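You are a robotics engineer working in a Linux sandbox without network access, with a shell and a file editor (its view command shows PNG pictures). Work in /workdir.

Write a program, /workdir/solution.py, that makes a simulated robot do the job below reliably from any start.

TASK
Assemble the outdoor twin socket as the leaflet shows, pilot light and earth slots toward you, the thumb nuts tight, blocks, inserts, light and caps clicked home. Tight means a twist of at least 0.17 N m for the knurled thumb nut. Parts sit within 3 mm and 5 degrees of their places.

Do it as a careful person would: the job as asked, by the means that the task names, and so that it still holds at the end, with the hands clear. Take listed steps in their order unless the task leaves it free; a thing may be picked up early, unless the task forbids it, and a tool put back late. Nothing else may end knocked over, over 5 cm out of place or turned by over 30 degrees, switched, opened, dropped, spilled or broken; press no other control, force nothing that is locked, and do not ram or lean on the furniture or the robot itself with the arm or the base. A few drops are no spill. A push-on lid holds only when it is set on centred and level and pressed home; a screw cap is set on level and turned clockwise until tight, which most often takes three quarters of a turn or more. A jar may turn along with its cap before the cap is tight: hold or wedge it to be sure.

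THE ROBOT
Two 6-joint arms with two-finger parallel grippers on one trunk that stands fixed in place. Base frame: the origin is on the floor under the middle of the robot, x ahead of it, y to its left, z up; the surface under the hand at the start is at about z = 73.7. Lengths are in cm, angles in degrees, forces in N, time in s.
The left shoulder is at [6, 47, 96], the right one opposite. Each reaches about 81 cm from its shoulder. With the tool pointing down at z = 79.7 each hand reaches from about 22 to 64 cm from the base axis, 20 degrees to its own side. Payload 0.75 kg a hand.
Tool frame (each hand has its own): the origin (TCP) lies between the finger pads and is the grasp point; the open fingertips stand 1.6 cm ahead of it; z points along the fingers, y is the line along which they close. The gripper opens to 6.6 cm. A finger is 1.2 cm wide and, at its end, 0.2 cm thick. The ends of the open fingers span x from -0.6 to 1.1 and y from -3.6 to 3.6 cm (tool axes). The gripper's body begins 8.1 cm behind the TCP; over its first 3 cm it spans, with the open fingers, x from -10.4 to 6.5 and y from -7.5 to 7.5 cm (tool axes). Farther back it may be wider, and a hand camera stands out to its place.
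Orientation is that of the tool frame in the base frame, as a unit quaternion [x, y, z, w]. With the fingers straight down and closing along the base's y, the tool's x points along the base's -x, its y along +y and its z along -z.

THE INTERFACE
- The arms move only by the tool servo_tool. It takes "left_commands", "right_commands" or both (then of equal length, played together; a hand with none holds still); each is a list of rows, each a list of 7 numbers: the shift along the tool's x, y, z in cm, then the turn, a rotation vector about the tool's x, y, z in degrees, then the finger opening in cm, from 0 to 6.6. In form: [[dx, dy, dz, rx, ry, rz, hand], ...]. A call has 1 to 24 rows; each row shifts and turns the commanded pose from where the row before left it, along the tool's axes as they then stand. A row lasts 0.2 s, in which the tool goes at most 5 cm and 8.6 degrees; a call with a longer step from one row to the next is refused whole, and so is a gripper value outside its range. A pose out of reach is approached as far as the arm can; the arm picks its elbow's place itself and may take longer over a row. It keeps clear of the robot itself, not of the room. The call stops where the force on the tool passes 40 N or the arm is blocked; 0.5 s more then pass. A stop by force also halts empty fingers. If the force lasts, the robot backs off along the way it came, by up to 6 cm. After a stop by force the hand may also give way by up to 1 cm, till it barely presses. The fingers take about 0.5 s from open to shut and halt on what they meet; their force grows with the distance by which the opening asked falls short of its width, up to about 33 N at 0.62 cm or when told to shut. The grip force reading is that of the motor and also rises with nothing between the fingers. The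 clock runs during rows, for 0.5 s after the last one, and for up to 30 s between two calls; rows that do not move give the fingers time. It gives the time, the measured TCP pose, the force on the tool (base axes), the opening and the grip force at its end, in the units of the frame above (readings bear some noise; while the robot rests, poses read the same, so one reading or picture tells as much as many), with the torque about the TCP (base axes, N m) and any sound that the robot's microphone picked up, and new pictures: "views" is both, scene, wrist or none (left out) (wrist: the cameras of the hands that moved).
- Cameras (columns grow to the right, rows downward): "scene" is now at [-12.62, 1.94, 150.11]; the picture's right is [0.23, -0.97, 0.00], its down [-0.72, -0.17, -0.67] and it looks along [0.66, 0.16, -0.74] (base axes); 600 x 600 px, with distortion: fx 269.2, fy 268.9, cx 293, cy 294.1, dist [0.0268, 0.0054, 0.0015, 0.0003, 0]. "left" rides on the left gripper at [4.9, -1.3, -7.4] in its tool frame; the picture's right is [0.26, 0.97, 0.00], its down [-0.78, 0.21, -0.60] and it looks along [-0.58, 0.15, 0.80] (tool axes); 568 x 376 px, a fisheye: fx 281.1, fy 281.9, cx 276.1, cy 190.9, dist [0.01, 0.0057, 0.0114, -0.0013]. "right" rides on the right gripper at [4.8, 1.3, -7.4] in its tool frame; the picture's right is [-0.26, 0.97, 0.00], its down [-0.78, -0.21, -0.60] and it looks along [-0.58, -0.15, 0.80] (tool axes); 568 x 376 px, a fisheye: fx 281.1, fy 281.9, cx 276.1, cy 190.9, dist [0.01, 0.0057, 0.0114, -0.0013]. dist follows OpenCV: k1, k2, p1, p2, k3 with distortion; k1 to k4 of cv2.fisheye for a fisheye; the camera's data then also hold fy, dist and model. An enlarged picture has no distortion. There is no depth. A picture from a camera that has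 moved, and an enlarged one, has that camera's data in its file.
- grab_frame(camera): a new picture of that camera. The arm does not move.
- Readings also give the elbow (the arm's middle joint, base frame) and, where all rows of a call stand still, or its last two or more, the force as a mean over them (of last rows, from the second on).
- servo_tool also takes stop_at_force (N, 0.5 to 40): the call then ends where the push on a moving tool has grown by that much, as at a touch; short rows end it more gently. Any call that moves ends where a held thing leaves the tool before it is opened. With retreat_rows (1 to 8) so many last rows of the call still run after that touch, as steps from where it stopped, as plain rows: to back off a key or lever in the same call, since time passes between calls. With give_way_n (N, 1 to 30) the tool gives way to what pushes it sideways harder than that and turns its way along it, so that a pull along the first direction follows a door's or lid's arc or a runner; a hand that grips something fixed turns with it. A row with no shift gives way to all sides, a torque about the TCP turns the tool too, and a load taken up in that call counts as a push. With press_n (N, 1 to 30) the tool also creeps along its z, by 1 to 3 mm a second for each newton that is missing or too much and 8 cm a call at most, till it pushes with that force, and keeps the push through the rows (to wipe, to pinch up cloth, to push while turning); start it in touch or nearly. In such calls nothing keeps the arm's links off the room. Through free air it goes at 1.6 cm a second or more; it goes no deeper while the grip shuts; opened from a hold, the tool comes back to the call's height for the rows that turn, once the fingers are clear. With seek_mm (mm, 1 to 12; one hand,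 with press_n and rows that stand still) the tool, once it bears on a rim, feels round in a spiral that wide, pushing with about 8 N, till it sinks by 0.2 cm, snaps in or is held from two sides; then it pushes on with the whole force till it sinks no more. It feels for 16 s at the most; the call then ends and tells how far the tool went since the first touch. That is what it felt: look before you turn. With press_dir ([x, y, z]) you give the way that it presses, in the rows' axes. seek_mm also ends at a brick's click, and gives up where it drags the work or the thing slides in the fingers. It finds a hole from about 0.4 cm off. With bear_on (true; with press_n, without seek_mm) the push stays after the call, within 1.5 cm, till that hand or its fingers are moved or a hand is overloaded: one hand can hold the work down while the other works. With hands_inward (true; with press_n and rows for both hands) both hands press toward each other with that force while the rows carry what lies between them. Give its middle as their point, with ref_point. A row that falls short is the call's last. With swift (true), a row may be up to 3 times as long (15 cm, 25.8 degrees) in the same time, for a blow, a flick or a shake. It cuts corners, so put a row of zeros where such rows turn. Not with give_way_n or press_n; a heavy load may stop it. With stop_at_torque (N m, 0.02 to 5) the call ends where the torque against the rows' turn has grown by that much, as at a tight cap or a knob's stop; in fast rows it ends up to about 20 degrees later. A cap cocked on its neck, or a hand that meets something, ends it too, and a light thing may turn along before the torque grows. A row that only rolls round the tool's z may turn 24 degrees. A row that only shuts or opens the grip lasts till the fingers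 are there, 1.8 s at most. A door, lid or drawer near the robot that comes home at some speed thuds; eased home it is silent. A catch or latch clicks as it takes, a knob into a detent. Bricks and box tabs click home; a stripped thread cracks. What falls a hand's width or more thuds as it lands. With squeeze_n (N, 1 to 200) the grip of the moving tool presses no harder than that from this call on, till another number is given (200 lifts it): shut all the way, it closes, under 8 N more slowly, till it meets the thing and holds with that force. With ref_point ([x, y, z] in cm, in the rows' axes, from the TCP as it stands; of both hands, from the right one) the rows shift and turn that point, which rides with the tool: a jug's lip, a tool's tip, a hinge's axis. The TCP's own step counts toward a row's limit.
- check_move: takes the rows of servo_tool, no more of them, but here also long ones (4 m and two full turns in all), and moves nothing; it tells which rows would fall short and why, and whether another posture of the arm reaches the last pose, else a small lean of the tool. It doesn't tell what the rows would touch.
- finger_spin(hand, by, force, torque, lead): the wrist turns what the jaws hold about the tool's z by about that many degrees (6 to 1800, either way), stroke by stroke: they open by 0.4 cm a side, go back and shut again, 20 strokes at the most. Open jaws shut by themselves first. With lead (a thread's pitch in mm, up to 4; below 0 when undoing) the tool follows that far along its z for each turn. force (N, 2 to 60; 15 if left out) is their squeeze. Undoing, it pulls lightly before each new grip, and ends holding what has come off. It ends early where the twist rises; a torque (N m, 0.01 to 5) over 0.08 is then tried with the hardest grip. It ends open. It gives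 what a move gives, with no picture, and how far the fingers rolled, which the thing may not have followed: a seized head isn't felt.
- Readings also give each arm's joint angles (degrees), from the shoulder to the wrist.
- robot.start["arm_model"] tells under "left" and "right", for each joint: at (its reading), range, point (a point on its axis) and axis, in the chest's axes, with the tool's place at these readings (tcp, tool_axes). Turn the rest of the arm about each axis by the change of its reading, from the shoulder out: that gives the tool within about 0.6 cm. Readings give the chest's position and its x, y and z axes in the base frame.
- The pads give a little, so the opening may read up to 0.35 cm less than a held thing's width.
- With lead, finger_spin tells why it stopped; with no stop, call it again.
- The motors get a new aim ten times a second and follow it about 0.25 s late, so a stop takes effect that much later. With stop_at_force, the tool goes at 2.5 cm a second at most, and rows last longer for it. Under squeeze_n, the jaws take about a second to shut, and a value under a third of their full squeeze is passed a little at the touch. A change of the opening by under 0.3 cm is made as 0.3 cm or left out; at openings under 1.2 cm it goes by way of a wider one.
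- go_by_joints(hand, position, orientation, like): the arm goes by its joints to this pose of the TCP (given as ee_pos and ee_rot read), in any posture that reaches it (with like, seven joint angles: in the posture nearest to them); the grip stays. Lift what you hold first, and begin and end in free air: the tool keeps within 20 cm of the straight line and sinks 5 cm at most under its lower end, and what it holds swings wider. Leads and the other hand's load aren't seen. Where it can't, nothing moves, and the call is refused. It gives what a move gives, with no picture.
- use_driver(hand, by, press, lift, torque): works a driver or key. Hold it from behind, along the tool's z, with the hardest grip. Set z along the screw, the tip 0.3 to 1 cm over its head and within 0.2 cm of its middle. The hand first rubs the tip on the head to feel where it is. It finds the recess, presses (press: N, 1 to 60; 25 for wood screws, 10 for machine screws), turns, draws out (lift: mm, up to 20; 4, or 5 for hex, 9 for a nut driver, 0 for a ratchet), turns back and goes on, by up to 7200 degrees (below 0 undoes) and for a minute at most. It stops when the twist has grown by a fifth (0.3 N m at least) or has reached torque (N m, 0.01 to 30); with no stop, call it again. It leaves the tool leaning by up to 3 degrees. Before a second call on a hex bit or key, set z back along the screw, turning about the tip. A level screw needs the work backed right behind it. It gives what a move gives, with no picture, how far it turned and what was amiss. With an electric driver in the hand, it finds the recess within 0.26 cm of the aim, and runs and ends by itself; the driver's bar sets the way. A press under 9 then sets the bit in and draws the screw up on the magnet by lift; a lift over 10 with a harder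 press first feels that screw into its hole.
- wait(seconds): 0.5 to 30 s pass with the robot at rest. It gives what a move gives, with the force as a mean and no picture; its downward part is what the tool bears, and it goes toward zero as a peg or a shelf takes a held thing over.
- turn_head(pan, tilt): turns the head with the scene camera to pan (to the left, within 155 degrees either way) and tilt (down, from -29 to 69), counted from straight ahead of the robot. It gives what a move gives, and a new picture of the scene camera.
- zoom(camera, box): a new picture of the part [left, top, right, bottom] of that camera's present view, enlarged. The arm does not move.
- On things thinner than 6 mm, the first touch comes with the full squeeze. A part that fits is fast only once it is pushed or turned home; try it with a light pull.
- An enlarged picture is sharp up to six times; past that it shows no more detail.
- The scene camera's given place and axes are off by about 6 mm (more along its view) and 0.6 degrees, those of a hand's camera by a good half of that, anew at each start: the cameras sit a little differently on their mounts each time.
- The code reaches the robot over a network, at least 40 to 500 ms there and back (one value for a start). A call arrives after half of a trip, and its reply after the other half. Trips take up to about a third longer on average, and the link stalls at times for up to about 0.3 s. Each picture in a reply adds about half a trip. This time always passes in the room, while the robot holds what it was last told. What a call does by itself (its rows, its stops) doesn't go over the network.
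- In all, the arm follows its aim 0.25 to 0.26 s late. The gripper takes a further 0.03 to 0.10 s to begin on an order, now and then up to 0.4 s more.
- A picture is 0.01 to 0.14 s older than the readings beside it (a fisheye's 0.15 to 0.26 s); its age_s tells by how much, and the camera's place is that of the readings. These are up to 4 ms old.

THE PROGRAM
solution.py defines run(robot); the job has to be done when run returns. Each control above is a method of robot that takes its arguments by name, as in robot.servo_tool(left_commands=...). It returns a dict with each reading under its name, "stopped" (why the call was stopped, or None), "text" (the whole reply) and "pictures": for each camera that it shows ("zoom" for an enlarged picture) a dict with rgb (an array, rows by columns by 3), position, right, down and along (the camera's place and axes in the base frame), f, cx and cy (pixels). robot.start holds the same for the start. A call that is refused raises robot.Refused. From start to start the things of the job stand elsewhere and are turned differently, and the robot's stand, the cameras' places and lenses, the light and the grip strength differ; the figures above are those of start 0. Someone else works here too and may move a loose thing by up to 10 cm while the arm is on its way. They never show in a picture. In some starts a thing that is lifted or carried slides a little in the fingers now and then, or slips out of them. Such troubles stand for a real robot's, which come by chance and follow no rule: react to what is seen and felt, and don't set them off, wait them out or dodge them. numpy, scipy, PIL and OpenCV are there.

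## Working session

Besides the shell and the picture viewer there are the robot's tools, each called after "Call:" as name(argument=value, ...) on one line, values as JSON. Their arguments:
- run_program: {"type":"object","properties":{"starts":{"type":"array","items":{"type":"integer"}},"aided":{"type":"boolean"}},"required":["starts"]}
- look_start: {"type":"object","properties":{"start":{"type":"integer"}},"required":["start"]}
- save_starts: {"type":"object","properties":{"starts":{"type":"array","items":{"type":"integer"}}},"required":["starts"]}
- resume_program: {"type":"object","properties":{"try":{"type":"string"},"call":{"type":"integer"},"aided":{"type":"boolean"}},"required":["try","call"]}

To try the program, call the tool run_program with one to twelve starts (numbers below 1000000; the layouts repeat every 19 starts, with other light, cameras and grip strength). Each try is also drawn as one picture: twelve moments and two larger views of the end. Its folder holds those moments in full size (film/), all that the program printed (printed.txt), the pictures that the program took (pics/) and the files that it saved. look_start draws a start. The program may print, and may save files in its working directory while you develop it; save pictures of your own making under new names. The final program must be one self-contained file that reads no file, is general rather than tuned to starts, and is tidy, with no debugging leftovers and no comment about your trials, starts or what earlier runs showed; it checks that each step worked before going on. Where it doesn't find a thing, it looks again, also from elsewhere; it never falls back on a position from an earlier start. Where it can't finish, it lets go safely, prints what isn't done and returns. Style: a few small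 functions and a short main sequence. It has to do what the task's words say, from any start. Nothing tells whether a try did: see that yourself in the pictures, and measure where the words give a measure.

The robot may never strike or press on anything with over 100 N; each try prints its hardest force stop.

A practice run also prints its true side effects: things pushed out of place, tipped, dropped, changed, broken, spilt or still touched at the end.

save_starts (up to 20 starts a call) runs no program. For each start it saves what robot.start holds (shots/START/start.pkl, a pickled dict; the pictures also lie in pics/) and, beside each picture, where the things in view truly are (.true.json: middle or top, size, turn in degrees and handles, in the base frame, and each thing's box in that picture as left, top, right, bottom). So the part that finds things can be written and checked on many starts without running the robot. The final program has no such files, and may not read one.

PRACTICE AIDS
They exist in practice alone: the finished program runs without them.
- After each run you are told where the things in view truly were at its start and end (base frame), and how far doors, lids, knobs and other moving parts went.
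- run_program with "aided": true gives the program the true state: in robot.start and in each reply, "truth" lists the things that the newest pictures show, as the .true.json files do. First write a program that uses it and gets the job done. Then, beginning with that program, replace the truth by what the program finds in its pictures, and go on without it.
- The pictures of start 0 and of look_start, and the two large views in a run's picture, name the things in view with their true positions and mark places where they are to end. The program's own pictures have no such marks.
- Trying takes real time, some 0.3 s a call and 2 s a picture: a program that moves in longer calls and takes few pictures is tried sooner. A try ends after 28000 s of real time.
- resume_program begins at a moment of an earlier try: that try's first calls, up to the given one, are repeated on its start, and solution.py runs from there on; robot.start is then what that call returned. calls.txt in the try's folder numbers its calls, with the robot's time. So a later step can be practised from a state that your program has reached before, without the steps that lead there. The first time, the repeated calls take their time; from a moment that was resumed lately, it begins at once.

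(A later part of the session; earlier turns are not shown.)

```bash
cd /workdir; cat src/f_arm.py src/g_plan.py
```

```text
# ---------------------------------------------------------------- cameras and arms

FRICTION = np.array([.28, .75, .28, .05, 0, .1])      # degrees by which a sliding joint trails its command
TRUST = np.array([.7, .6, .45, .5, .35, .6])      # the share of a joint's miss that will show again in the next move
STIFFNESS = np.array([175., 350, 350, 87, 175, 48])      # N cm per degree
OPEN = 6.6


class Setback(Exception):
    """A step did not come off; the part is looked for and taken anew."""


TROUBLE = (Setback, ValueError)      # the latter comes of a picture that nothing can be fitted to


def picture_pose(picture):
    pose = shift(picture['position'])
    pose[:3, :3] = Rotation.from_matrix(np.array([picture[k] for k in ('right', 'down', 'along')]).T).as_matrix()
    return pose


def enlarge(robot, camera, point, radius):
    """Enlarged picture of a ball round a point that is given in the camera's frame."""
    lens = robot.start['pictures'][camera]
    off_axis = np.radians(angle(point, Z))
    middle = unit(point[:2]) * (off_axis if lens['model'] == 'fisheye' else np.tan(off_axis)) * lens['f']
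    size = np.array(lens['rgb'].shape[1::-1])
    half = np.clip(lens['f'] * np.arctan(radius / norm(point)), size[0] / 12, min(size[1] / 2 - 1, lens['f'] * .7))
    middle = np.clip(middle + [lens['cx'], lens['cy']], half, size - half)
    return robot.zoom(camera=camera, box=[int(v) for v in (*(middle - half), *(middle + half))])['pictures']['zoom']


class Arm:
    """One arm, commanded in joint angles and calibrated against the jig."""

    def __init__(self, robot, side):
        self.robot, self.side, self.opening, self.clicks = robot, side, OPEN, 0
        self.tried = []      # tool poses at which the fingers have closed in this step
        self.signs = np.array([-1, 1, 1, -1, 1, -1]) if side == 'left' else np.ones(6)
        self.read(robot.start)
        self.command = self.joints.copy()
        self.given_mount = self.mount = inv(forward(side, self.joints)[0]) @ picture_pose(robot.start['pictures'][side])
        self.base, self.offsets = np.eye(4), np.zeros(6)
        self.cov = np.diag(np.array([1.5, 1.5, 1.5, .1, .1, 1, 1.5, 1, 1, 3, 3, 3, .4, .4, .6, .4, .4, .4]) ** 2)
        self.rest = joints_for(side, shift(SHOULDER[side] * [1, 1.35, 1] + [19, 0, 10]) @ DOWN)

    def read(self, reply):
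        get = lambda name: np.array(reply[f'{self.side}_{name}'], float)
        joints = np.delete(get('joint angles'), 2) * self.signs
        pose, slope = forward(self.side, joints)
        miss = (get('ee_pos') - pose[:3, 3]) @ pose[:3, :3]
        self.joints = joints + slope[:3].T @ np.linalg.solve(slope[:3] @ slope[:3].T + .04 * np.eye(3), miss)
        self.width, self.reply = float(get('width')), reply
        self.force, self.torque = get('force'), get('ft_torque')
        self.clicks += 'snap' in reply['text'] or 'click' in reply['text'].partition('heard')[2]
        DEV.setdefault('trace', []).append((self.side, DEV['robot'] and DEV['robot'].n, getattr(self, 'command', joints).copy(), self.joints, self.force, self.torque))  # DEV

    def pose_at(self, joints):
        return self.base @ forward(self.side, joints + self.offsets)[0]

    @property
    def pose(self):
        return self.pose_at(self.joints)

    @property
    def resting(self):
        return abs(self.joints - self.rest).max() < 8

    def joints_at(self, pose):
        return joints_for(self.side, inv(self.base) @ pose) - self.offsets

    def camera_at(self, joints):
        """The camera's pose and its twist for each unit of the calibration; with no joints, in the tool's frame."""
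        if joints is None:
            return self.mount, np.c_[np.zeros((6, 12)), adjoint(self.mount)]
        tool, slope = forward(self.side, joints + self.offsets)
        tool = self.base @ tool
        return tool @ self.mount, np.c_[np.eye(6), adjoint(tool) @ slope, adjoint(tool @ self.mount)]

    def learn(self, view, fit, joints):
        """Takes in a sighting of the box or the fingers: a Kalman step on base, joint zeros and camera mount."""
        noise = inv(fit.info + 1e-3 * np.eye(6)) + doubt([.02] * 3 + [.05] * 3, inv(fit.pose) @ view.pose)
        base, offsets, mount, change = self.base, self.offsets, self.mount, np.zeros(18)
        for _ in range(3):
            camera, slope = self.camera_at(joints)
            gain = self.cov @ slope.T @ inv(slope @ self.cov @ slope.T + noise)
            change = gain @ (slope @ change - untwist(camera @ inv(view.pose) @ fit.pose))
            self.base, self.offsets, self.mount = twist(change[:6]) @ base, offsets + change[6:12], mount @ twist(change[12:])
        self.cov = self.cov - gain @ slope @ self.cov + np.diag((.05 * change) ** 2)

    def look(self, point, radius):
        picture = enlarge(self.robot, self.side, carry(inv(self.pose @ self.mount), [point])[0], radius)
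        joints = joints_for(self.side, picture_pose(picture) @ inv(self.given_mount))
        pose, slope = self.camera_at(joints)
        view = View(picture, pose, [(fingers_shape(round(self.width, 1)), pose @ inv(self.mount), .12)])
        view.joints, view.cov = joints, slope @ self.cov @ slope.T
        return view

    def play(self, commands, pace=1., **options):
        """Sends these joint commands as rows, with more rows between them where they lie far apart."""
        rows, pose = [], forward(self.side, self.command)[0]
        for goal in commands:
            steps = 2
            while steps > 1:
                speed = forward(self.side, self.command)[1] @ (goal - self.command)
                steps = np.ceil(max(norm(speed[:3]) / 5, norm(speed[3:]) / 15, abs(goal - self.command).max() / 15) / pace + 1e-9)
                self.command = self.command + (goal - self.command) / steps
                last, pose = pose, forward(self.side, self.command)[0]
                rows.append([*map(float, untwist(inv(last) @ pose).round(6)), float(self.opening)])
        for k in range(0, len(rows), 24):
            try:
                self.read(self.robot.servo_tool(**{f'{self.side}_commands': rows[k:k + 24], 'swift': pace > .55, **options}))
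                trouble = self.reply['stopped'] or 'out of reach' * ('out of reach' in self.reply['text'])
            except self.robot.Refused as refusal:
                trouble = f'refused: {refusal}'
            if trouble:
                self.command = self.joints.copy()
                raise Setback(trouble)

    def lead(self, path):
        """Commands that pull the joints along this path against their friction."""
        last, ahead, commands = self.joints, 0, []
        for joints in path:
            moves = abs(joints - last) > FRICTION / 8
            ahead, last = np.where(moves, np.sign(joints - last) * FRICTION, ahead), np.where(moves, joints, last)
            commands.append(last + ahead)
        return commands

    def move(self, path, pace=.8, trust=TRUST):
        """Follows a path of joint angles; where the arm comes to rest corrects the next move."""
        self.play(self.lead([*path, path[-1]]), pace)
        self.command = self.command + trust * np.clip(self.joints - path[-1], -1.2, 1.2)

    def line_to(self, pose):
        start = self.pose
        way = untwist(inv(start) @ pose)
        return self.joints_at(start @ twist(np.linspace(0 * way, way, 2 + int(norm(way[:3]) / 1.5))[1:]))

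    def slide(self, pose, pace=.25, trust=TRUST):
        self.move(self.line_to(pose), pace, trust)

    def grip(self, opening, squeeze=200):
        self.opening = min(opening, OPEN)
        self.play([self.command] * 3, .5, squeeze_n=squeeze)


# ---------------------------------------------------------------- planning

PLAY = 1.      # how much wider than a part the fingers open
REGRASP = 2.5      # the cost of putting a part down and taking it anew
EASY = 6.      # the highest cost of a pose within a stroke
PLACES = np.array([(x, y, 0.) for x in range(-16, 11) for y in range(-32, 15)])
Plan = collections.namedtuple('Plan', 'arm index tool span poses costs')


class Relief:
    """Heights of all that stands on the bench, widened by several margins."""
    CELL, CORNER, CELLS = .15, np.array([-40, -70]), np.array([560, 930])

    def __init__(self, things):
        heights = np.full(self.CELLS, TABLE, np.float32)
        for shape, pose in things:
            for corners, planes in zip(shape.corners, shape.solids):
                cells, planes = self.cells(carry(pose, corners)), planes @ inv(pose)
                patch = tuple(slice(c.min(), c.max() + 1) for c in cells)
                outside = (np.moveaxis(np.mgrid[patch], 0, -1) * self.CELL + self.CORNER) @ planes[:, :2].T + planes[:, 3]
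                up = planes[:, 2] > .02
                top = (-outside[..., up] / planes[up, 2]).min(-1)
                inside = (outside + top[..., None] * planes[:, 2]).max(-1) < .03
                heights[patch] = np.maximum(heights[patch], np.where(inside, top, TABLE))
        self.maps = [heights]
        for size in (3, 5, 7, 11, 15):
            self.maps.append(cv2.dilate(self.maps[-1], cv2.getStructuringElement(cv2.MORPH_ELLIPSE, (size, size))))

    def cells(self, points):
        return tuple(np.moveaxis(np.clip((points[..., :2] - self.CORNER) / self.CELL + .5, 0, self.CELLS - 1).astype(int), -1, 0))

    def room(self, points, margins):
        """For each margin, the least height of these points over what lies under and beside them."""
        cells = self.cells(points)
        return np.stack([(points[..., 2] - self.maps[k][cells]).min(-1) for k in margins], -1)

    def crowding(self, arm, tools, opening):
        """The cost of having the hand at these poses: infinite where it would touch something, and higher if it is blind."""
        fingers, body = hand_points(arm.side, round(min(opening, OPEN), 1))
        cost = (self.room(carry(tools, body), (2, 3, 4)) < (.5, .8, 1.3)) @ (99, 3., 1.)
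        free = cost < 99
        cost[free] += (self.room(carry(tools[free], fingers), (1, 2, 3)) < (.05, .12, .12)) @ (99, 2.5, .8)
        cost[free] += 2.5 * (self.room(carry(tools[free], np.linspace(arm.mount[:3, 3], TIP, 15)[:-3]), [2])[:, 0] < 0)
        return np.where(cost < 99, cost, np.inf)


def strain(joints):
    """The cost of postures: infinite out of range, and rising toward the ends of it."""
    _, shoulder, elbow, forearm, pitch, roll = np.moveaxis(joints, -1, 0)
    spare = np.stack([68.5 - shoulder, 1.5 * (elbow - 39.3), 100 - abs(forearm), pitch - 15, 118 - pitch, 166 - abs(roll)], -1)
    return np.where(spare.min(-1) > 0, ((15 - spare).clip(0) ** 2).sum(-1) / 90 + (forearm / 45) ** 2 + (roll / 200) ** 2, np.inf)


def above(tool, height):
    """The tool drawn back upward, in the plane of its fingers."""
    raised = tool.copy()
    raised[..., :3, 3] += height * unit(Z - tool[..., 2, 1:2] * tool[..., :3, 1])
    return raised


def hold_costs(arm, relief, tools, widths, wanted=True):
    """The cost of closing or opening the fingers at each of these tool poses."""
    cost = np.full(tools.shape[:-2], np.inf)
    fair = wanted & (tools[..., 2, 2] < -.45) & (abs(tools[..., 2, 1]) < .42)
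    poses = tools[fair]
    cost[fair] = (strain(arm.joints_at(poses)) + 3 * (1 + poses[:, 2, 2]) + 4 * abs(poses[:, 2, 1])
                  + 1.5 * (1 + poses[:, 2, :3] @ arm.mount[:3, 2]))
    for width in np.unique(widths):
        some = np.isfinite(cost) & (widths == width)
        cost[some] += relief.crowding(arm, tools[some], width + PLAY)
    return cost


def askew(part, tools, widths, lift, slide, lean, yaw):
    """These grasps raised, slid along, leant sideways and turned about the fingertips, and which of them still bite."""
    tips, along = carry(tools, [TIP]), unit(np.cross(tools[:, :3, 1], Z))
    skew = twist(np.c_[0 * along, lean * along + yaw * Z])
    skew[:, :3, 3] = (tips - carry(skew, tips))[:, 0] + lift * Z + slide * along
    pads = [[TIP + (x, 0, -.25) + a * np.outer(widths / 2 - .3, Y) for x in (-.4, .4)] for a in SIGNS]
    pads = carry(inv(part.pose) @ shift(.15 * Z) @ skew @ tools, np.array(pads)[..., None, :])[..., 0, :]
    return skew @ tools, (part.kind.shape.distance(pads) < 0).any(1).all(0)


@functools.cache
def makeshifts(kind):
    """Ways to come askew at a part, the cheapest first: cost, change of the span, lift, slide, lean and yaw."""
    ways = itertools.product((0, -.4), np.array([0, .08, .17, .3]) * kind.height, np.linspace(-.5, .5, 5) * kind.radius,
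                             (0, -7, 7, -14, 14, -20, 20), (0, 7) if len(kind.grasps) > 1000 else range(-36, 37, 9))
    return sorted((2 - 12 * narrow + 3 * lift + 10 * abs(slide) / kind.radius + (lean / 9) ** 2 + abs(yaw) / 15,
                   narrow + .3 * (abs(yaw) // 9), lift, slide, lean, yaw) for narrow, lift, slide, lean, yaw in ways)


def takes(arms, relief, part):
    """For each arm and grasp: the cost of taking the part so, the tool's pose and the width that the fingers must span.

    Where the part is hard to get at, the hand may come askew and set it straight by closing."""
    straight, widths = part.pose @ part.kind.grasps, part.kind.widths
    costs = np.array([hold_costs(arm, relief, straight, widths) for arm in arms])
    tools, spans = np.array([straight] * 2), np.array([widths] * 2)
    for extra, wider, *way in makeshifts(part.kind):
        if costs.min() < extra + 2.5:
            break
        others, bites = askew(part, straight, widths, *way)
        for k, arm in enumerate(arms):
            cost = extra + hold_costs(arm, relief, others, widths + wider, bites & ((abs(way[3]) < 10) | (widths == widths.min())))
            gain = np.isfinite(hold_costs(arm, relief, above(others, 1.2), widths + wider, cost < costs[k]))
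            costs[k, gain], tools[k, gain], spans[k, gain] = cost[gain], others[gain], widths[gain] + wider
    for k, arm in enumerate(arms):
        costs[k] += sum(1.5 * (norm(tools[k] - tool, axis=(1, 2)) < 1) for tool in arm.tried)
    return costs, tools, spans


def stroke_lengths(arm, tools, costs):
    """For tool poses all round a nut: how many easy ones follow each of them clockwise before the wrist's stop."""
    roll = arm.joints_at(tools)[..., 5]
    easy = (costs < EASY) & (abs(roll - np.roll(roll, -1, 0)) < 90)
    return np.cumprod([np.roll(easy, k, 0) for k in range(1, len(costs))], 0).sum(0)


def goal_costs(arm, relief, kind, goals):
    """The cost of each grasp at each goal: the shoulder needs room to press, and a nut room to be turned."""
    tools = goals[:, None] @ kind.grasps
    costs = hold_costs(arm, relief, tools, kind.widths)
    if kind is NUT and goals[0, 2, 3] > BOX_TOP:
        return costs + 50 / (stroke_lengths(arm, tools, costs) + 1)
    return costs + .7 * (arm.joints_at(tools)[..., 1] - 61).clip(0)


def reaches(arms):
    """How far each place on the mat is from each shoulder."""
    return np.array([norm((PLACES - carry(arm.base, [SHOULDER[arm.side]]))[:, :2], axis=1) for arm in arms])


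def free_poses(relief, kind, attitudes, penalties):
    """The part in these attitudes at bare places on the mat: the best place for each row of penalties."""
    space = cv2.distanceTransform((abs(relief.maps[0]) < .1).astype(np.uint8), cv2.DIST_L2, 5) * relief.CELL
    worth, poses = np.minimum(space[relief.cells(PLACES)] - kind.radius, 3.), []
    for penalty in penalties:
        if worth.max() > .3:
            place = PLACES[np.argmax(worth - penalty - 99 * (worth <= .3))]
            worth[norm(PLACES - place, axis=1) < 5] = 0
            poses.append(laid(kind, attitudes, place))
    return np.reshape(poses, (-1, 4, 4))


def stops_for(arms, relief, kind):
    """Poses in which a part can be put down to be taken anew, by the other arm or by the same."""
    left, right = awkward = abs(reaches(arms) - 45) / 4
    return free_poses(relief, kind, kind.stops, [*[awkward.max(0)] * 3, left / 2, right / 2, right / 2])


def plan_moves(arms, relief, part, goals):
    """The cheapest way to one of the goals, with stops on the mat where no single grasp will do.

    Gives the first arm and grasp, all poses where it may put the part (goals first) and the cost by way of each."""
    kind = part.kind
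    poses, left = goals, norm((goals - part.pose)[:, :3, 3], axis=1) / 8
    first, tools, spans = takes(arms, relief, part)
    costs = [goal_costs(arm, relief, kind, goals) for arm in arms]
    onward = lambda: [(cost + left[:, None]).min(0) for cost in costs]
    if np.min(np.add(first, onward())) > np.min(first) + np.min(costs) + REGRASP:
        stops = stops_for(arms, relief, kind)
        poses, left = np.r_[goals, stops], np.r_[left, np.full(len(stops), np.inf)]
        costs = [np.r_[cost, hold_costs(arm, relief, stops[:, None] @ kind.grasps, kind.widths)] for arm, cost in zip(arms, costs)]
        for _ in range(3):
            left = np.minimum(left, REGRASP + np.min([(cost + rest).min(1) for cost, rest in zip(costs, onward())], 0))
    total = np.add(first, onward())
    if not np.isfinite(total.min()):
        raise Setback('no grasp takes it to its place')
    which, index = np.unravel_index(total.argmin(), total.shape)
    log('plan', arms[which].side, 'cost %.1f take %.1f' % (total.min(), first[which][index]), 'w', kind.widths[index], 'tilt %d' % angle(-Z, tools[which][index][:3, 2]), 'skew', untwist(inv(part.pose @ kind.grasps[index]) @ tools[which][index])[3:].round(), arms[which].joints_at(tools[which][index]).round())  # DEV
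    return Plan(arms[which], index, inv(part.pose) @ tools[which][index], spans[which][index], poses, costs[which][:, index] + left)


def viewpoints(arm, relief, point, distance):
    """Tool poses that show this point to the hand's camera, their costs and the directions of view."""
    bearing = np.degrees(np.arctan2(*(point - carry(arm.base, [SHOULDER[arm.side]])[0])[1::-1]))
    side, tilt, roll, farther = np.mgrid[-60:61:30, -15:56:10, -150:151:30, :3].reshape(4, -1)
    gaze = arm.mount[:3, :3] @ unit(np.array([0, -.15, 1]))
    tools = (shift(point) @ turn(Z, bearing + side) @ turn(Y, -tilt) @ turn(Z, roll - side) @ DOWN
             @ shift(-arm.mount[:3, 3]) @ twist(np.outer(distance + 5 * farther, [*-gaze, 0, 0, 0])))
    directions = tools[:, :3, :3] @ gaze
    clear = relief.room(carry(tools, np.vstack(hand_points(arm.side, OPEN))), [4])[:, 0] > 2
    hidden = relief.room(point - directions[:, None] * np.arange(2, 12)[:, None], [3])[:, 0] < 0
    costs = strain(arm.joints_at(tools)) + 30 * (directions[:, 2] + .84) ** 2 + 6 * hidden + 3.5 * farther
    return tools, np.where(clear, costs, np.inf), directions


def travel(arm, relief, joints, load=np.zeros((0, 3))):
    """Goes to these joint angles, with the shoulder raised as far as the things on the way need."""
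    points = np.vstack([*hand_points(arm.side, round(arm.width, 1)), load])
    path = np.linspace(arm.joints, joints, 3 + int((abs(joints - arm.joints) / (3.5, 4, 5, 8, 8, 12)).max()))
    poses = np.array([arm.pose_at(q) for q in path])
    room = relief.room(carry(poses, points), [5])[:, 0]
    lift = (2.5 - room).clip(0)
    if norm(carry(poses, points) - carry(poses[0], points), axis=2).max() < 1.5:
        lift *= 0
    lift = np.maximum(lift, np.maximum(np.r_[lift[1:], 0], np.r_[0, lift[:-1]]))
    lift = np.minimum(np.maximum.accumulate(lift), np.maximum.accumulate(lift[::-1])[::-1])
    poses[:, 2, 3] += lift
    if lift[0] > .5:
        arm.slide(poses[0], .35)
    arm.move(arm.joints_at(poses[1:]))
    if lift[-1] > 0:
        arm.slide(arm.pose_at(joints))
```

```bash
cd /workdir; cat src/h_bench.py src/i_act.py
```

```text
# ---------------------------------------------------------------- the bench

KIT = {PANEL: 1, GASKET: 1, **dict.fromkeys(BLOCKS.values(), 1), NUT: 4, CAP: 2, INSERT: 2, LIGHT: 1, GROMMET: 2}
AHEAD = (48, 0, 75)      # the middle of what the hands reach, in the base frame
NOOKS = [(11, -5, 0), (11, 6, 0)]      # what the box hides from the head
EVERYWHERE = [None, *NOOKS, *((x, y, 0) for y in (-16, -29, -42, -3, 10, 23, 36) for x in (-14, -1, 12))]


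class Part:
    def __init__(self, kind, pose):
        self.kind, self.pose, self.fitted, self.clicked = kind, pose, False, False

    @property
    def middle(self):
        return middle_of(self.kind, self.pose)

    @property
    def foot(self):
        return foot_of(self.kind, self.pose)


class Bench:
    """The robot and what it knows of the things before it."""

    def __init__(self, robot):
        self.robot, self.parts, self.refuted, self.hold, self.box = robot, [], [], None, np.eye(4)
        self.arms = [Arm(robot, side) for side in ('left', 'right')]
        self.gazes = itertools.cycle([(0, 52), (20, 48), (-20, 48), (0, 40)])
        self.head = self.jig = self.leaflet = None

    def head_view(self, point, radius):
        picture = enlarge(self.robot, 'scene', carry(inv(self.head) @ self.jig, [point])[0], radius)
        return View(picture, inv(self.jig) @ picture_pose(picture))

    def find_jig(self):
        """Tries the box at each large blue patch, and then fits the whole jig and the leaflet."""
        for arm in self.arms:
            arm.move([arm.rest])
        pan, tilt = next(self.gazes)
        self.head, self.jig = picture_pose(self.robot.turn_head(pan=pan, tilt=tilt)['pictures']['scene']), shift(AHEAD)
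        view = self.head_view((0, 0, 0), 52)
        _, _, sizes, middles = cv2.connectedComponentsWithStats(view.likeness(PANEL.colour).astype(np.uint8))
        guesses = view.on_plane(middles[np.argsort(-sizes[:, 4])[1:5]], 3) - 3 * Z
        fits = [self.head_view(at + 3 * Z, 16).locate(BOX, shift(at), doubt([1.5, 1.5, 1.5, .6, .6, 7]), 4000) for at in guesses]
        box = max(fits, key=lambda fit: fit.score)
        if box.match < .55:
            raise Setback('the box is not to be seen')
        self.jig = self.jig @ view.locate(BOX_ON_JIG, box.pose, 9 * inv(box.info) + doubt([.1] * 6)).pose
        self.leaflet = find_leaflet(self.head_view((20, -10, 0), 36))
        level = shift(self.jig[:3, 3]) @ turn(Z, untwist(self.jig)[5])
        for arm in self.arms:
            arm.base = inv(level)
        log('jig', untwist(self.jig), box.match, 'leaflet', untwist(self.leaflet))  # DEV

    def things(self, *but):
        return [*((p.kind.shape, p.pose) for p in self.parts if p not in but), (BOX, self.box),
                (JIG, np.eye(4)), (BACK, np.eye(4)), (LEAFLET, self.leaflet), *((BODY, arm.base) for arm in self.arms)]

    def relief(self, but=None):
        return Relief(self.things(but))

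    def explained(self, view, but=None):
        for thing in self.things(but):
            view.explain(*thing)
        return view

    def missing(self, kind):
        return KIT[kind] - sum(part.kind is kind for part in self.parts)

    def loose(self, kind=None):
        return [part for part in self.parts if not part.fitted and kind in (None, part.kind)]

    def collect(self, views, places, radius):
        """Adds the missing parts that these views show round these places."""
        sights = [(min(views, key=lambda v: abs(v.project([at]) / v.size - .5).max()), at, radius) for at in np.array(places, float)]
        for kind in filter(self.missing, KIT):
            for fit in spot(kind, sights, self.missing(kind) + 2, 3):
                part = Part(kind, fit.pose)
                apart = all(shape.distance(carry(inv(pose), [part.middle]))[0] > .2 for shape, pose in self.things())
                doubts = sum(other.kind is kind and same_place(kind, other.pose, part.pose) for other in self.refuted)
                if self.missing(kind) and apart and fit.score > (.15 if kind.colour[2] else .28) + .05 * doubts ** 2:
                    self.parts.append(part)
                    log('found', kind.name, part.middle, 'tilt %d score %.2f' % (angle(fit.pose[:3, 2], Z), fit.score))  # DEV
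                    for view in views:
                        view.explain(kind.shape, fit.pose)

    def survey(self):
        """Looks for the missing parts from the head."""
        self.use(None)
        view = self.head_view((0, 0, 0), 52)
        view.covers = [(part.kind.shape, part.pose, 0) for part in self.parts]
        self.jig = self.jig @ view.locate(BOX_ON_JIG, np.eye(4), doubt([.5, .5, .02, .02, .02, 1])).pose
        views = [self.explained(self.head_view((x, y, 0), 19)) for x in (-9, 11) for y in (-34, -12, 10, 30)]
        self.collect(views, [(x, y, 0) for x in (-14, 0, 14) for y in range(-41, 40, 14)], 7.5)

    def peer(self, place):
        """Looks for the missing parts round a place with a hand's camera."""
        places = np.array([(*place[:2], z) for z in levels(*place + ring(3, n=4))])
        for _, view in itertools.islice(self.close_ups(places[-1], 21, 12), 1):
            self.collect([self.explained(view)], places, 8.)
            snap('peer', view, [(p.kind.shape, p.pose) for p in self.loose()], place)  # DEV

    def search(self, kinds, places):
        """Looks at these places in turn (None: from the head) while a part of these kinds is missing."""
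        for place in places:
            if any(map(self.missing, kinds)):
                self.survey() if place is None else self.peer(place)

    def lose(self, part):
        """Looks for a part that is not where it should be, first round that place."""
        self.parts.remove(part)
        self.search([part.kind], [part.middle])
        self.refuted.append(part)
        self.search([part.kind], EVERYWHERE)

    def confirm(self, part):
        if not self.examine(part):
            self.lose(part)
            raise Setback('it is not where it was')

    def nearest(self, kind, goal):
        if not self.loose(kind):
            self.refuted.clear()
            self.search([kind], EVERYWHERE)
        if not self.loose(kind):
            raise Setback('it is not to be seen')
        return min(self.loose(kind), key=lambda part: norm(part.middle - goal[:3, 3]))

    def use(self, arm):
        """Sends the other arm out of the way."""
        for other in self.arms:
            if other is not arm and not other.resting:
                travel(other, self.relief(), other.rest)

    def tip(self, change):
        """Takes note that the box has tipped onto one of its stops, or off it again."""
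        change = change if angle((change @ self.box)[:3, 2], Z) > 2.5 else inv(self.box)
        self.box = change @ self.box
        for part in self.parts:
            if FLOOR in levels(part.middle) or part.fitted:
                part.pose = change @ part.pose
        raise Setback('the box has tipped')

    def sight_box(self, arm, view, drift=1.):
        """Calibrates the arm on the box and what is fitted to it, if this view shows them well."""
        shape, play = Shape(BOX.step).add(BOX, self.box), doubt(drift * np.array([.05, .05, .03, .05, .05, .2]))
        for part in self.parts:
            if part.fitted:
                shape.add(part.kind.shape, part.pose)
        fit = view.locate(shape, np.eye(4), view.cov + 4 * play + doubt([.05] * 3 + [.2] * 3, view.pose))
        shoved = view.locate(shape, np.eye(4), view.cov + doubt([.6, .6, .4, 2, 4, 2]), 3000)
        if drift and shoved.count > 150 and shoved.match > max(fit.match + .1, .55):
            log('SHOVED', fit.match, shoved.match, untwist(shoved.pose))  # DEV
            if angle(shoved.pose[:3, 2], Z) > 3:
                self.tip(shoved.pose)
            fit, play = shoved, doubt([.6, .6, .05, .1, .1, 2])
        snap('box', view, [(shape, fit.pose)], fit.match, fit.count, untwist(fit.pose))  # DEV
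        if fit.match > .4 and fit.count > 30:
            for each in self.arms:
                each.cov[:6, :6] += play
            arm.learn(view, fit, view.joints)
            change = arm.camera_at(view.joints)[0] @ inv(view.pose)
            for other in self.arms:
                if fit is shoved and other is not arm:
                    other.base = change @ other.base
            view.pose, view.covers = change @ view.pose, [(shape, change @ pose, grow) for shape, pose, grow in view.covers]

    def calibrate(self, arm):
        """Shows the box and its own fingers to the hand's camera, in postures as unlike as can be."""
        self.use(arm)
        relief = self.relief()
        tools, costs, _ = viewpoints(arm, relief, 6 * Z, 20)
        postures = arm.joints_at(tools[costs < costs.min() + 3])
        chosen = [postures[postures[:, 5].argmin()]]
        for _ in range(5):
            chosen.append(postures[norm((postures[:, None] - chosen) * (0, 0, 0, 1, 1, .4), axis=2).min(1).argmax()])
        for k, joints in enumerate(sorted(chosen, key=lambda q: q[5])):
            arm.opening = OPEN if k % 2 else 3.
            travel(arm, relief, joints)
            arm.grip(arm.opening)
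            view = arm.look(3 * Z, 14)
            fingers, tool = fingers_shape(round(arm.width, 2)), view.covers.pop()[1]
            fit = view.locate(fingers, tool, doubt([.05] * 6) + adjoint(arm.mount) @ arm.cov[12:, 12:] @ adjoint(arm.mount).T)
            snap('fingers', view, [(fingers, fit.pose)], fit.match, untwist(inv(tool) @ fit.pose))  # DEV
            arm.learn(view, fit, None)
            view.covers.append((fingers, fit.pose, .12))
            self.sight_box(arm, view, drift=0)
        log('calibrated', arm.side, untwist(inv(arm.base)), arm.offsets, untwist(inv(arm.given_mount) @ arm.mount))  # DEV

    def close_ups(self, point, distance, radius):
        """Yields the arm that sees this point best and its view of it, from another side each time."""
        relief = self.relief()
        options = [(arm, *viewpoints(arm, relief, point, distance)) for arm in self.arms]
        arm, tools, costs, directions = min(options, key=lambda o: np.sort(o[2])[:60].clip(0, 20).mean() + .7 * o[0].resting)
        self.use(arm)
        costs += RNG.uniform(0, .3, len(costs))
        while np.isfinite(costs.min()):
            best = np.argmin(costs + abs(arm.joints_at(tools) - arm.joints).max(1) / 200)
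            costs += 32 * (directions @ directions[best] - .75).clip(0)
            arm.opening = OPEN
            travel(arm, relief, arm.joints_at(tools[best]))
            yield arm, arm.look(point, radius)

    def examine(self, part):
        """Finds out just how a part lies, from several sides if one leaves it unclear."""
        kind, ways = part.kind, []
        for _, view in itertools.islice(self.close_ups(part.middle, 12 + kind.radius * 1.5, kind.field), 3):
            self.explained(view, part)
            if ways:
                fits = [seat_fit(view, kind, way.pose) for way in ways]
                ways = [fit._replace(score=fit.score + way.score) for fit, way in zip(fits, ways)]
            else:
                known = seat_fit(view, kind, part.pose)
                ways = [known._replace(score=known.score + .02), *spot(kind, [(view, part.foot, 2.)], 1, 7)]
            ways.sort(key=lambda way: -way.score)
            ways = [way for k, way in enumerate(ways) if not any(same_attitude(kind, way.pose, w.pose, 20) for w in ways[:k])]
            snap('examine', view, [(kind.shape, w.pose) for w in ways[:1]], kind.name, 'tilt %d' % angle(ways[0].pose[:3, 2], Z), np.array([(w.score, w.match) for w in ways[:3]]).ravel())  # DEV
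            if ways[0].score < .1:
                return False
            part.pose = ways[0].pose
            if len(ways) == 1 or ways[0].score > ways[1].score + .05:
                break
        return bool(ways)

    def inspect(self, arm, part, step):
        """How a part sits in its seat, as a twist from its goal; None if it is not there."""
        kind, view = part.kind, arm.look(middle_of(part.kind, step.goal), max(8, part.kind.radius + 2))
        view.covers.append((kind.shape, part.pose, .2))
        self.sight_box(arm, view)
        view.covers[1:] = [(shape, pose, -.05) for shape, pose in self.things(part)]
        guesses = [part.pose, *(shift(share * step.entry * Z) @ step.goal for share in (0, .3, .6))]
        fit = max((view.locate(kind.shape, guess, doubt([.1, .1, .2, 2, 2, 2]), 600) for guess in guesses), key=lambda f: f.proof)
        off = min(untwist(inv(step.goal) @ fit.pose @ kind.twins), key=norm)
        snap('inspect', view, [(kind.shape, fit.pose)], kind.name, fit.match, fit.count, weigh(view, kind, fit).score, off)  # DEV
        if fit.match > .45:
            part.pose = fit.pose
            if norm(off[:2]) < .4 and norm(off[3:5]) < 9 and off[2] < step.entry:
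                return off


# ---------------------------------------------------------------- handling

def settle(arm, tool, point, within):
    """Brings the tool to a pose until this point of it is near enough to its place."""
    for k, slack in enumerate((1, 1, 1, 1.2, 1.5, 2)):
        miss = (carry(arm.pose, [point]) - carry(tool, [point]))[0]
        log('      settle', miss, arm.joints - arm.joints_at(tool))  # DEV
        if norm(miss / within) < slack:
            return
        if k and norm(miss) > 1:
            break
        arm.slide(tool, trust=TRUST * (slack < 1.5))
    raise Setback('the hand does not get there')


def bear_down(arm, point, force):
    """Commands that make this point of the tool push with that force."""
    slope = (adjoint(shift(-point)) @ forward(arm.side, arm.joints + arm.offsets)[1])[:3]
    torques = np.degrees(force @ arm.pose[:3, :3] @ slope)
    return arm.joints + torques / STIFFNESS + FRICTION * np.clip(torques / 50, -1, 1)


def press(arm, box, point, most):
    """Presses ever harder, leaning toward the middle of the box, until something clicks; tells whether it did."""
    way = box[:3, :3] @ unit(-Z - .04 * X * carry(inv(box) @ arm.pose, [point])[0])
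    clicks, newtons = arm.clicks, 6
    while newtons < 1.5 * most:
        arm.play([bear_down(arm, point, newtons * way)] * 4, .3)
        log('   push', newtons, carry(arm.pose, [point])[0], arm.force, arm.width)  # DEV
        if arm.clicks > clicks or norm(arm.force) > most:
            break
        newtons += 5 if norm(arm.force) < 27 else 2.5
    arm.play([bear_down(arm, point, 2 * way)] * 2, .3)
    return arm.clicks > clicks


def reach_for(bench, part, plan):
    """Brings the open fingers round a part, with a last look at it on the way."""
    arm, kind = plan.arm, part.kind
    arm.tried.append(part.pose @ plan.tool)
    bench.use(arm)
    arm.opening = min(plan.span + PLAY, OPEN)
    travel(arm, bench.relief(), arm.joints_at(above(part.pose @ plan.tool, 3.5)))
    view = bench.explained(arm.look(part.middle, kind.field), part)
    fit = view.locate(kind.shape, part.pose, leeway(kind, part.pose, (.35, .35, .2, .5, .5, 3)), 600)
    snap('pick', view, [(kind.shape, fit.pose)], fit.match, fit.count, untwist(inv(part.pose) @ fit.pose))  # DEV
    if fit.count > 30:
        if fit.match < .45:
            raise Setback('it is not where it was')
        part.pose = fit.pose
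    settle(arm, above(part.pose @ plan.tool, 1.6), TIP, (.3, .3, .6))
    settle(arm, part.pose @ plan.tool, TIP, (.25, .25, .2))


class Hold:
    """A part in a hand, from the moment that the fingers close on it."""

    def __init__(self, bench, part, plan):
        arm, straight = plan.arm, part.kind.grasps[plan.index]
        self.bench, self.arm, self.part, self.origin, self.width = bench, arm, part, part.pose, part.kind.widths[plan.index]
        off = untwist(shift(-TIP) @ inv(part.pose @ straight) @ arm.pose @ shift(TIP)) * (1, 0, 1, 0, 1, 0)
        self.first_grasp = self.grasp = straight @ shift(TIP) @ twist(off) @ shift(-TIP)
        bench.hold = self
        arm.grip(0)
        log('gripped', arm.width, 'of', self.width, 'force', arm.reply[arm.side + '_grip_force'], 'off', off)  # DEV
        if self.has_it():
            arm.slide(above(part.pose @ plan.tool, 2.5))
        self.check()

    def has_it(self):
        return abs(self.arm.width - self.width + .1) < min(.5, .4 * self.width)

    def check(self, at_box=False):
        """Makes sure that the part is in the fingers, and sees how it sits there."""
        arm, kind = self.arm, self.part.kind
        if not self.has_it():
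            raise Setback('it is not in the fingers')
        view = arm.look(middle_of(kind, arm.pose @ inv(self.grasp)), max(kind.field - .5, 6.5 * at_box))
        tool, play = view.covers[0][1], doubt((.12, .05, .12, 1.2, 2.5, 1.2), self.grasp @ shift(TIP))
        view.covers[1:] = [(BOX, self.bench.box, .15)]
        fit, slid = (view.locate(kind.shape, tool @ inv(self.grasp), k * play, tries) for k, tries in ((1, 600), (16, 1500)))
        fit = better(fit, [slid], .12)
        snap('held', view, [(kind.shape, fit.pose)], fit.match, untwist(shift(-TIP) @ inv(tool) @ fit.pose @ self.grasp @ shift(TIP)), 'n', fit.count, 'w', arm.width, 'SLID' * (fit is slid))  # DEV
        if len(view.visible(kind.shape, tool @ inv(self.grasp))[0]) > 35:
            if fit.match < .35:
                raise Setback('it has slipped')
            self.grasp = inv(fit.pose) @ tool
        if at_box:
            view.covers[1:] = [(kind.shape, tool @ inv(self.grasp), .1)]
            self.bench.sight_box(arm, view)
        self.part.pose = arm.pose @ inv(self.grasp)

    def costs_at(self, poses):
        return hold_costs(self.arm, self.bench.relief(self.part), above(poses @ self.grasp, .3), np.array([self.width - .3]))

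    def carry_over(self, pose):
        load = carry(inv(self.grasp), self.part.kind.points)
        travel(self.arm, self.bench.relief(self.part), self.arm.joints_at(pose @ self.grasp), load)

    def miss(self, goal):
        return (self.arm.pose @ inv(self.grasp) - goal)[:3, 3]

    def let_go(self):
        arm = self.arm
        self.part.pose = arm.pose @ inv(self.grasp)
        arm.play([arm.joints], .3)
        arm.grip(max(self.width, arm.width) + PLAY)
        self.bench.hold = None
        arm.slide(above(arm.pose, 3.5))

    def put_down(self, pose):
        self.carry_over(shift(2 * Z) @ pose)
        self.check()
        settle(self.arm, shift(.7 * Z) @ pose @ self.grasp, TIP, (.5, .5, .4))
        self.arm.slide(shift(-.25 * Z) @ pose @ self.grasp, .2, trust=0)
        log('put', self.miss(pose))  # DEV
        self.let_go()

    def aim(self, pose):
        """Joint angles that give the part this place and heading, with waist and elbow left as they stand."""
        arm, used, kept = self.arm, [1, 3, 4, 5], [0, 1, 2, 5]
        slope = adjoint(self.grasp) @ forward(arm.side, arm.joints + arm.offsets)[1]
        joints = arm.joints.copy()
        joints[used] += np.linalg.solve(slope[np.ix_(kept, used)], untwist(self.grasp @ inv(arm.pose) @ pose)[kept])
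        return joints

    def hover(self, mouth):
        self.check(at_box=True)
        settle(self.arm, mouth @ shift(.7 * Z) @ self.grasp, inv(self.grasp)[:3, 3], (.2, .2, .35))

    def peck(self, mouth):
        """Lowers the part by the shoulder alone, and lifts it again unless it has sunk in."""
        dip = .6 * np.eye(6)[1]
        self.arm.move(self.aim(mouth) + np.outer((-.4, .3, 1), dip), .5, TRUST * (FRICTION < .2))
        log('   peck', self.miss(mouth), untwist(inv(mouth) @ self.arm.pose @ inv(self.grasp))[3:], self.arm.force)  # DEV
        if self.miss(mouth)[2] < -.25:
            self.check(at_box=True)
            feet = carry(inv(mouth) @ self.part.pose, self.part.kind.points * (1, 1, 0))
            log('   seen', untwist(inv(mouth) @ self.part.pose), feet[:, 2].max())  # DEV
            if feet[:, 2].max() < -.2:
                return True
        self.arm.move([self.aim(mouth) - dip], .5)
        return False

    def insert(self, goal, entry):
        """Finds the seat by touch and lowers the part into it."""
        mouth = goal @ shift(entry * Z)
        self.carry_over(shift(2 * Z) @ mouth)
        for _ in range(6):
            self.hover(mouth)
            if angle(self.grasp[:3, 2], self.first_grasp[:3, 2]) > 8 and np.isinf(self.costs_at(goal[None])[0]):
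                raise Setback('it has turned in the fingers')
            if any(self.peck(mouth) for _ in range(4)):
                return self.arm.slide(shift(-.3 * Z) @ goal @ self.grasp, .1, trust=0)
        raise Setback('it does not go in')
```

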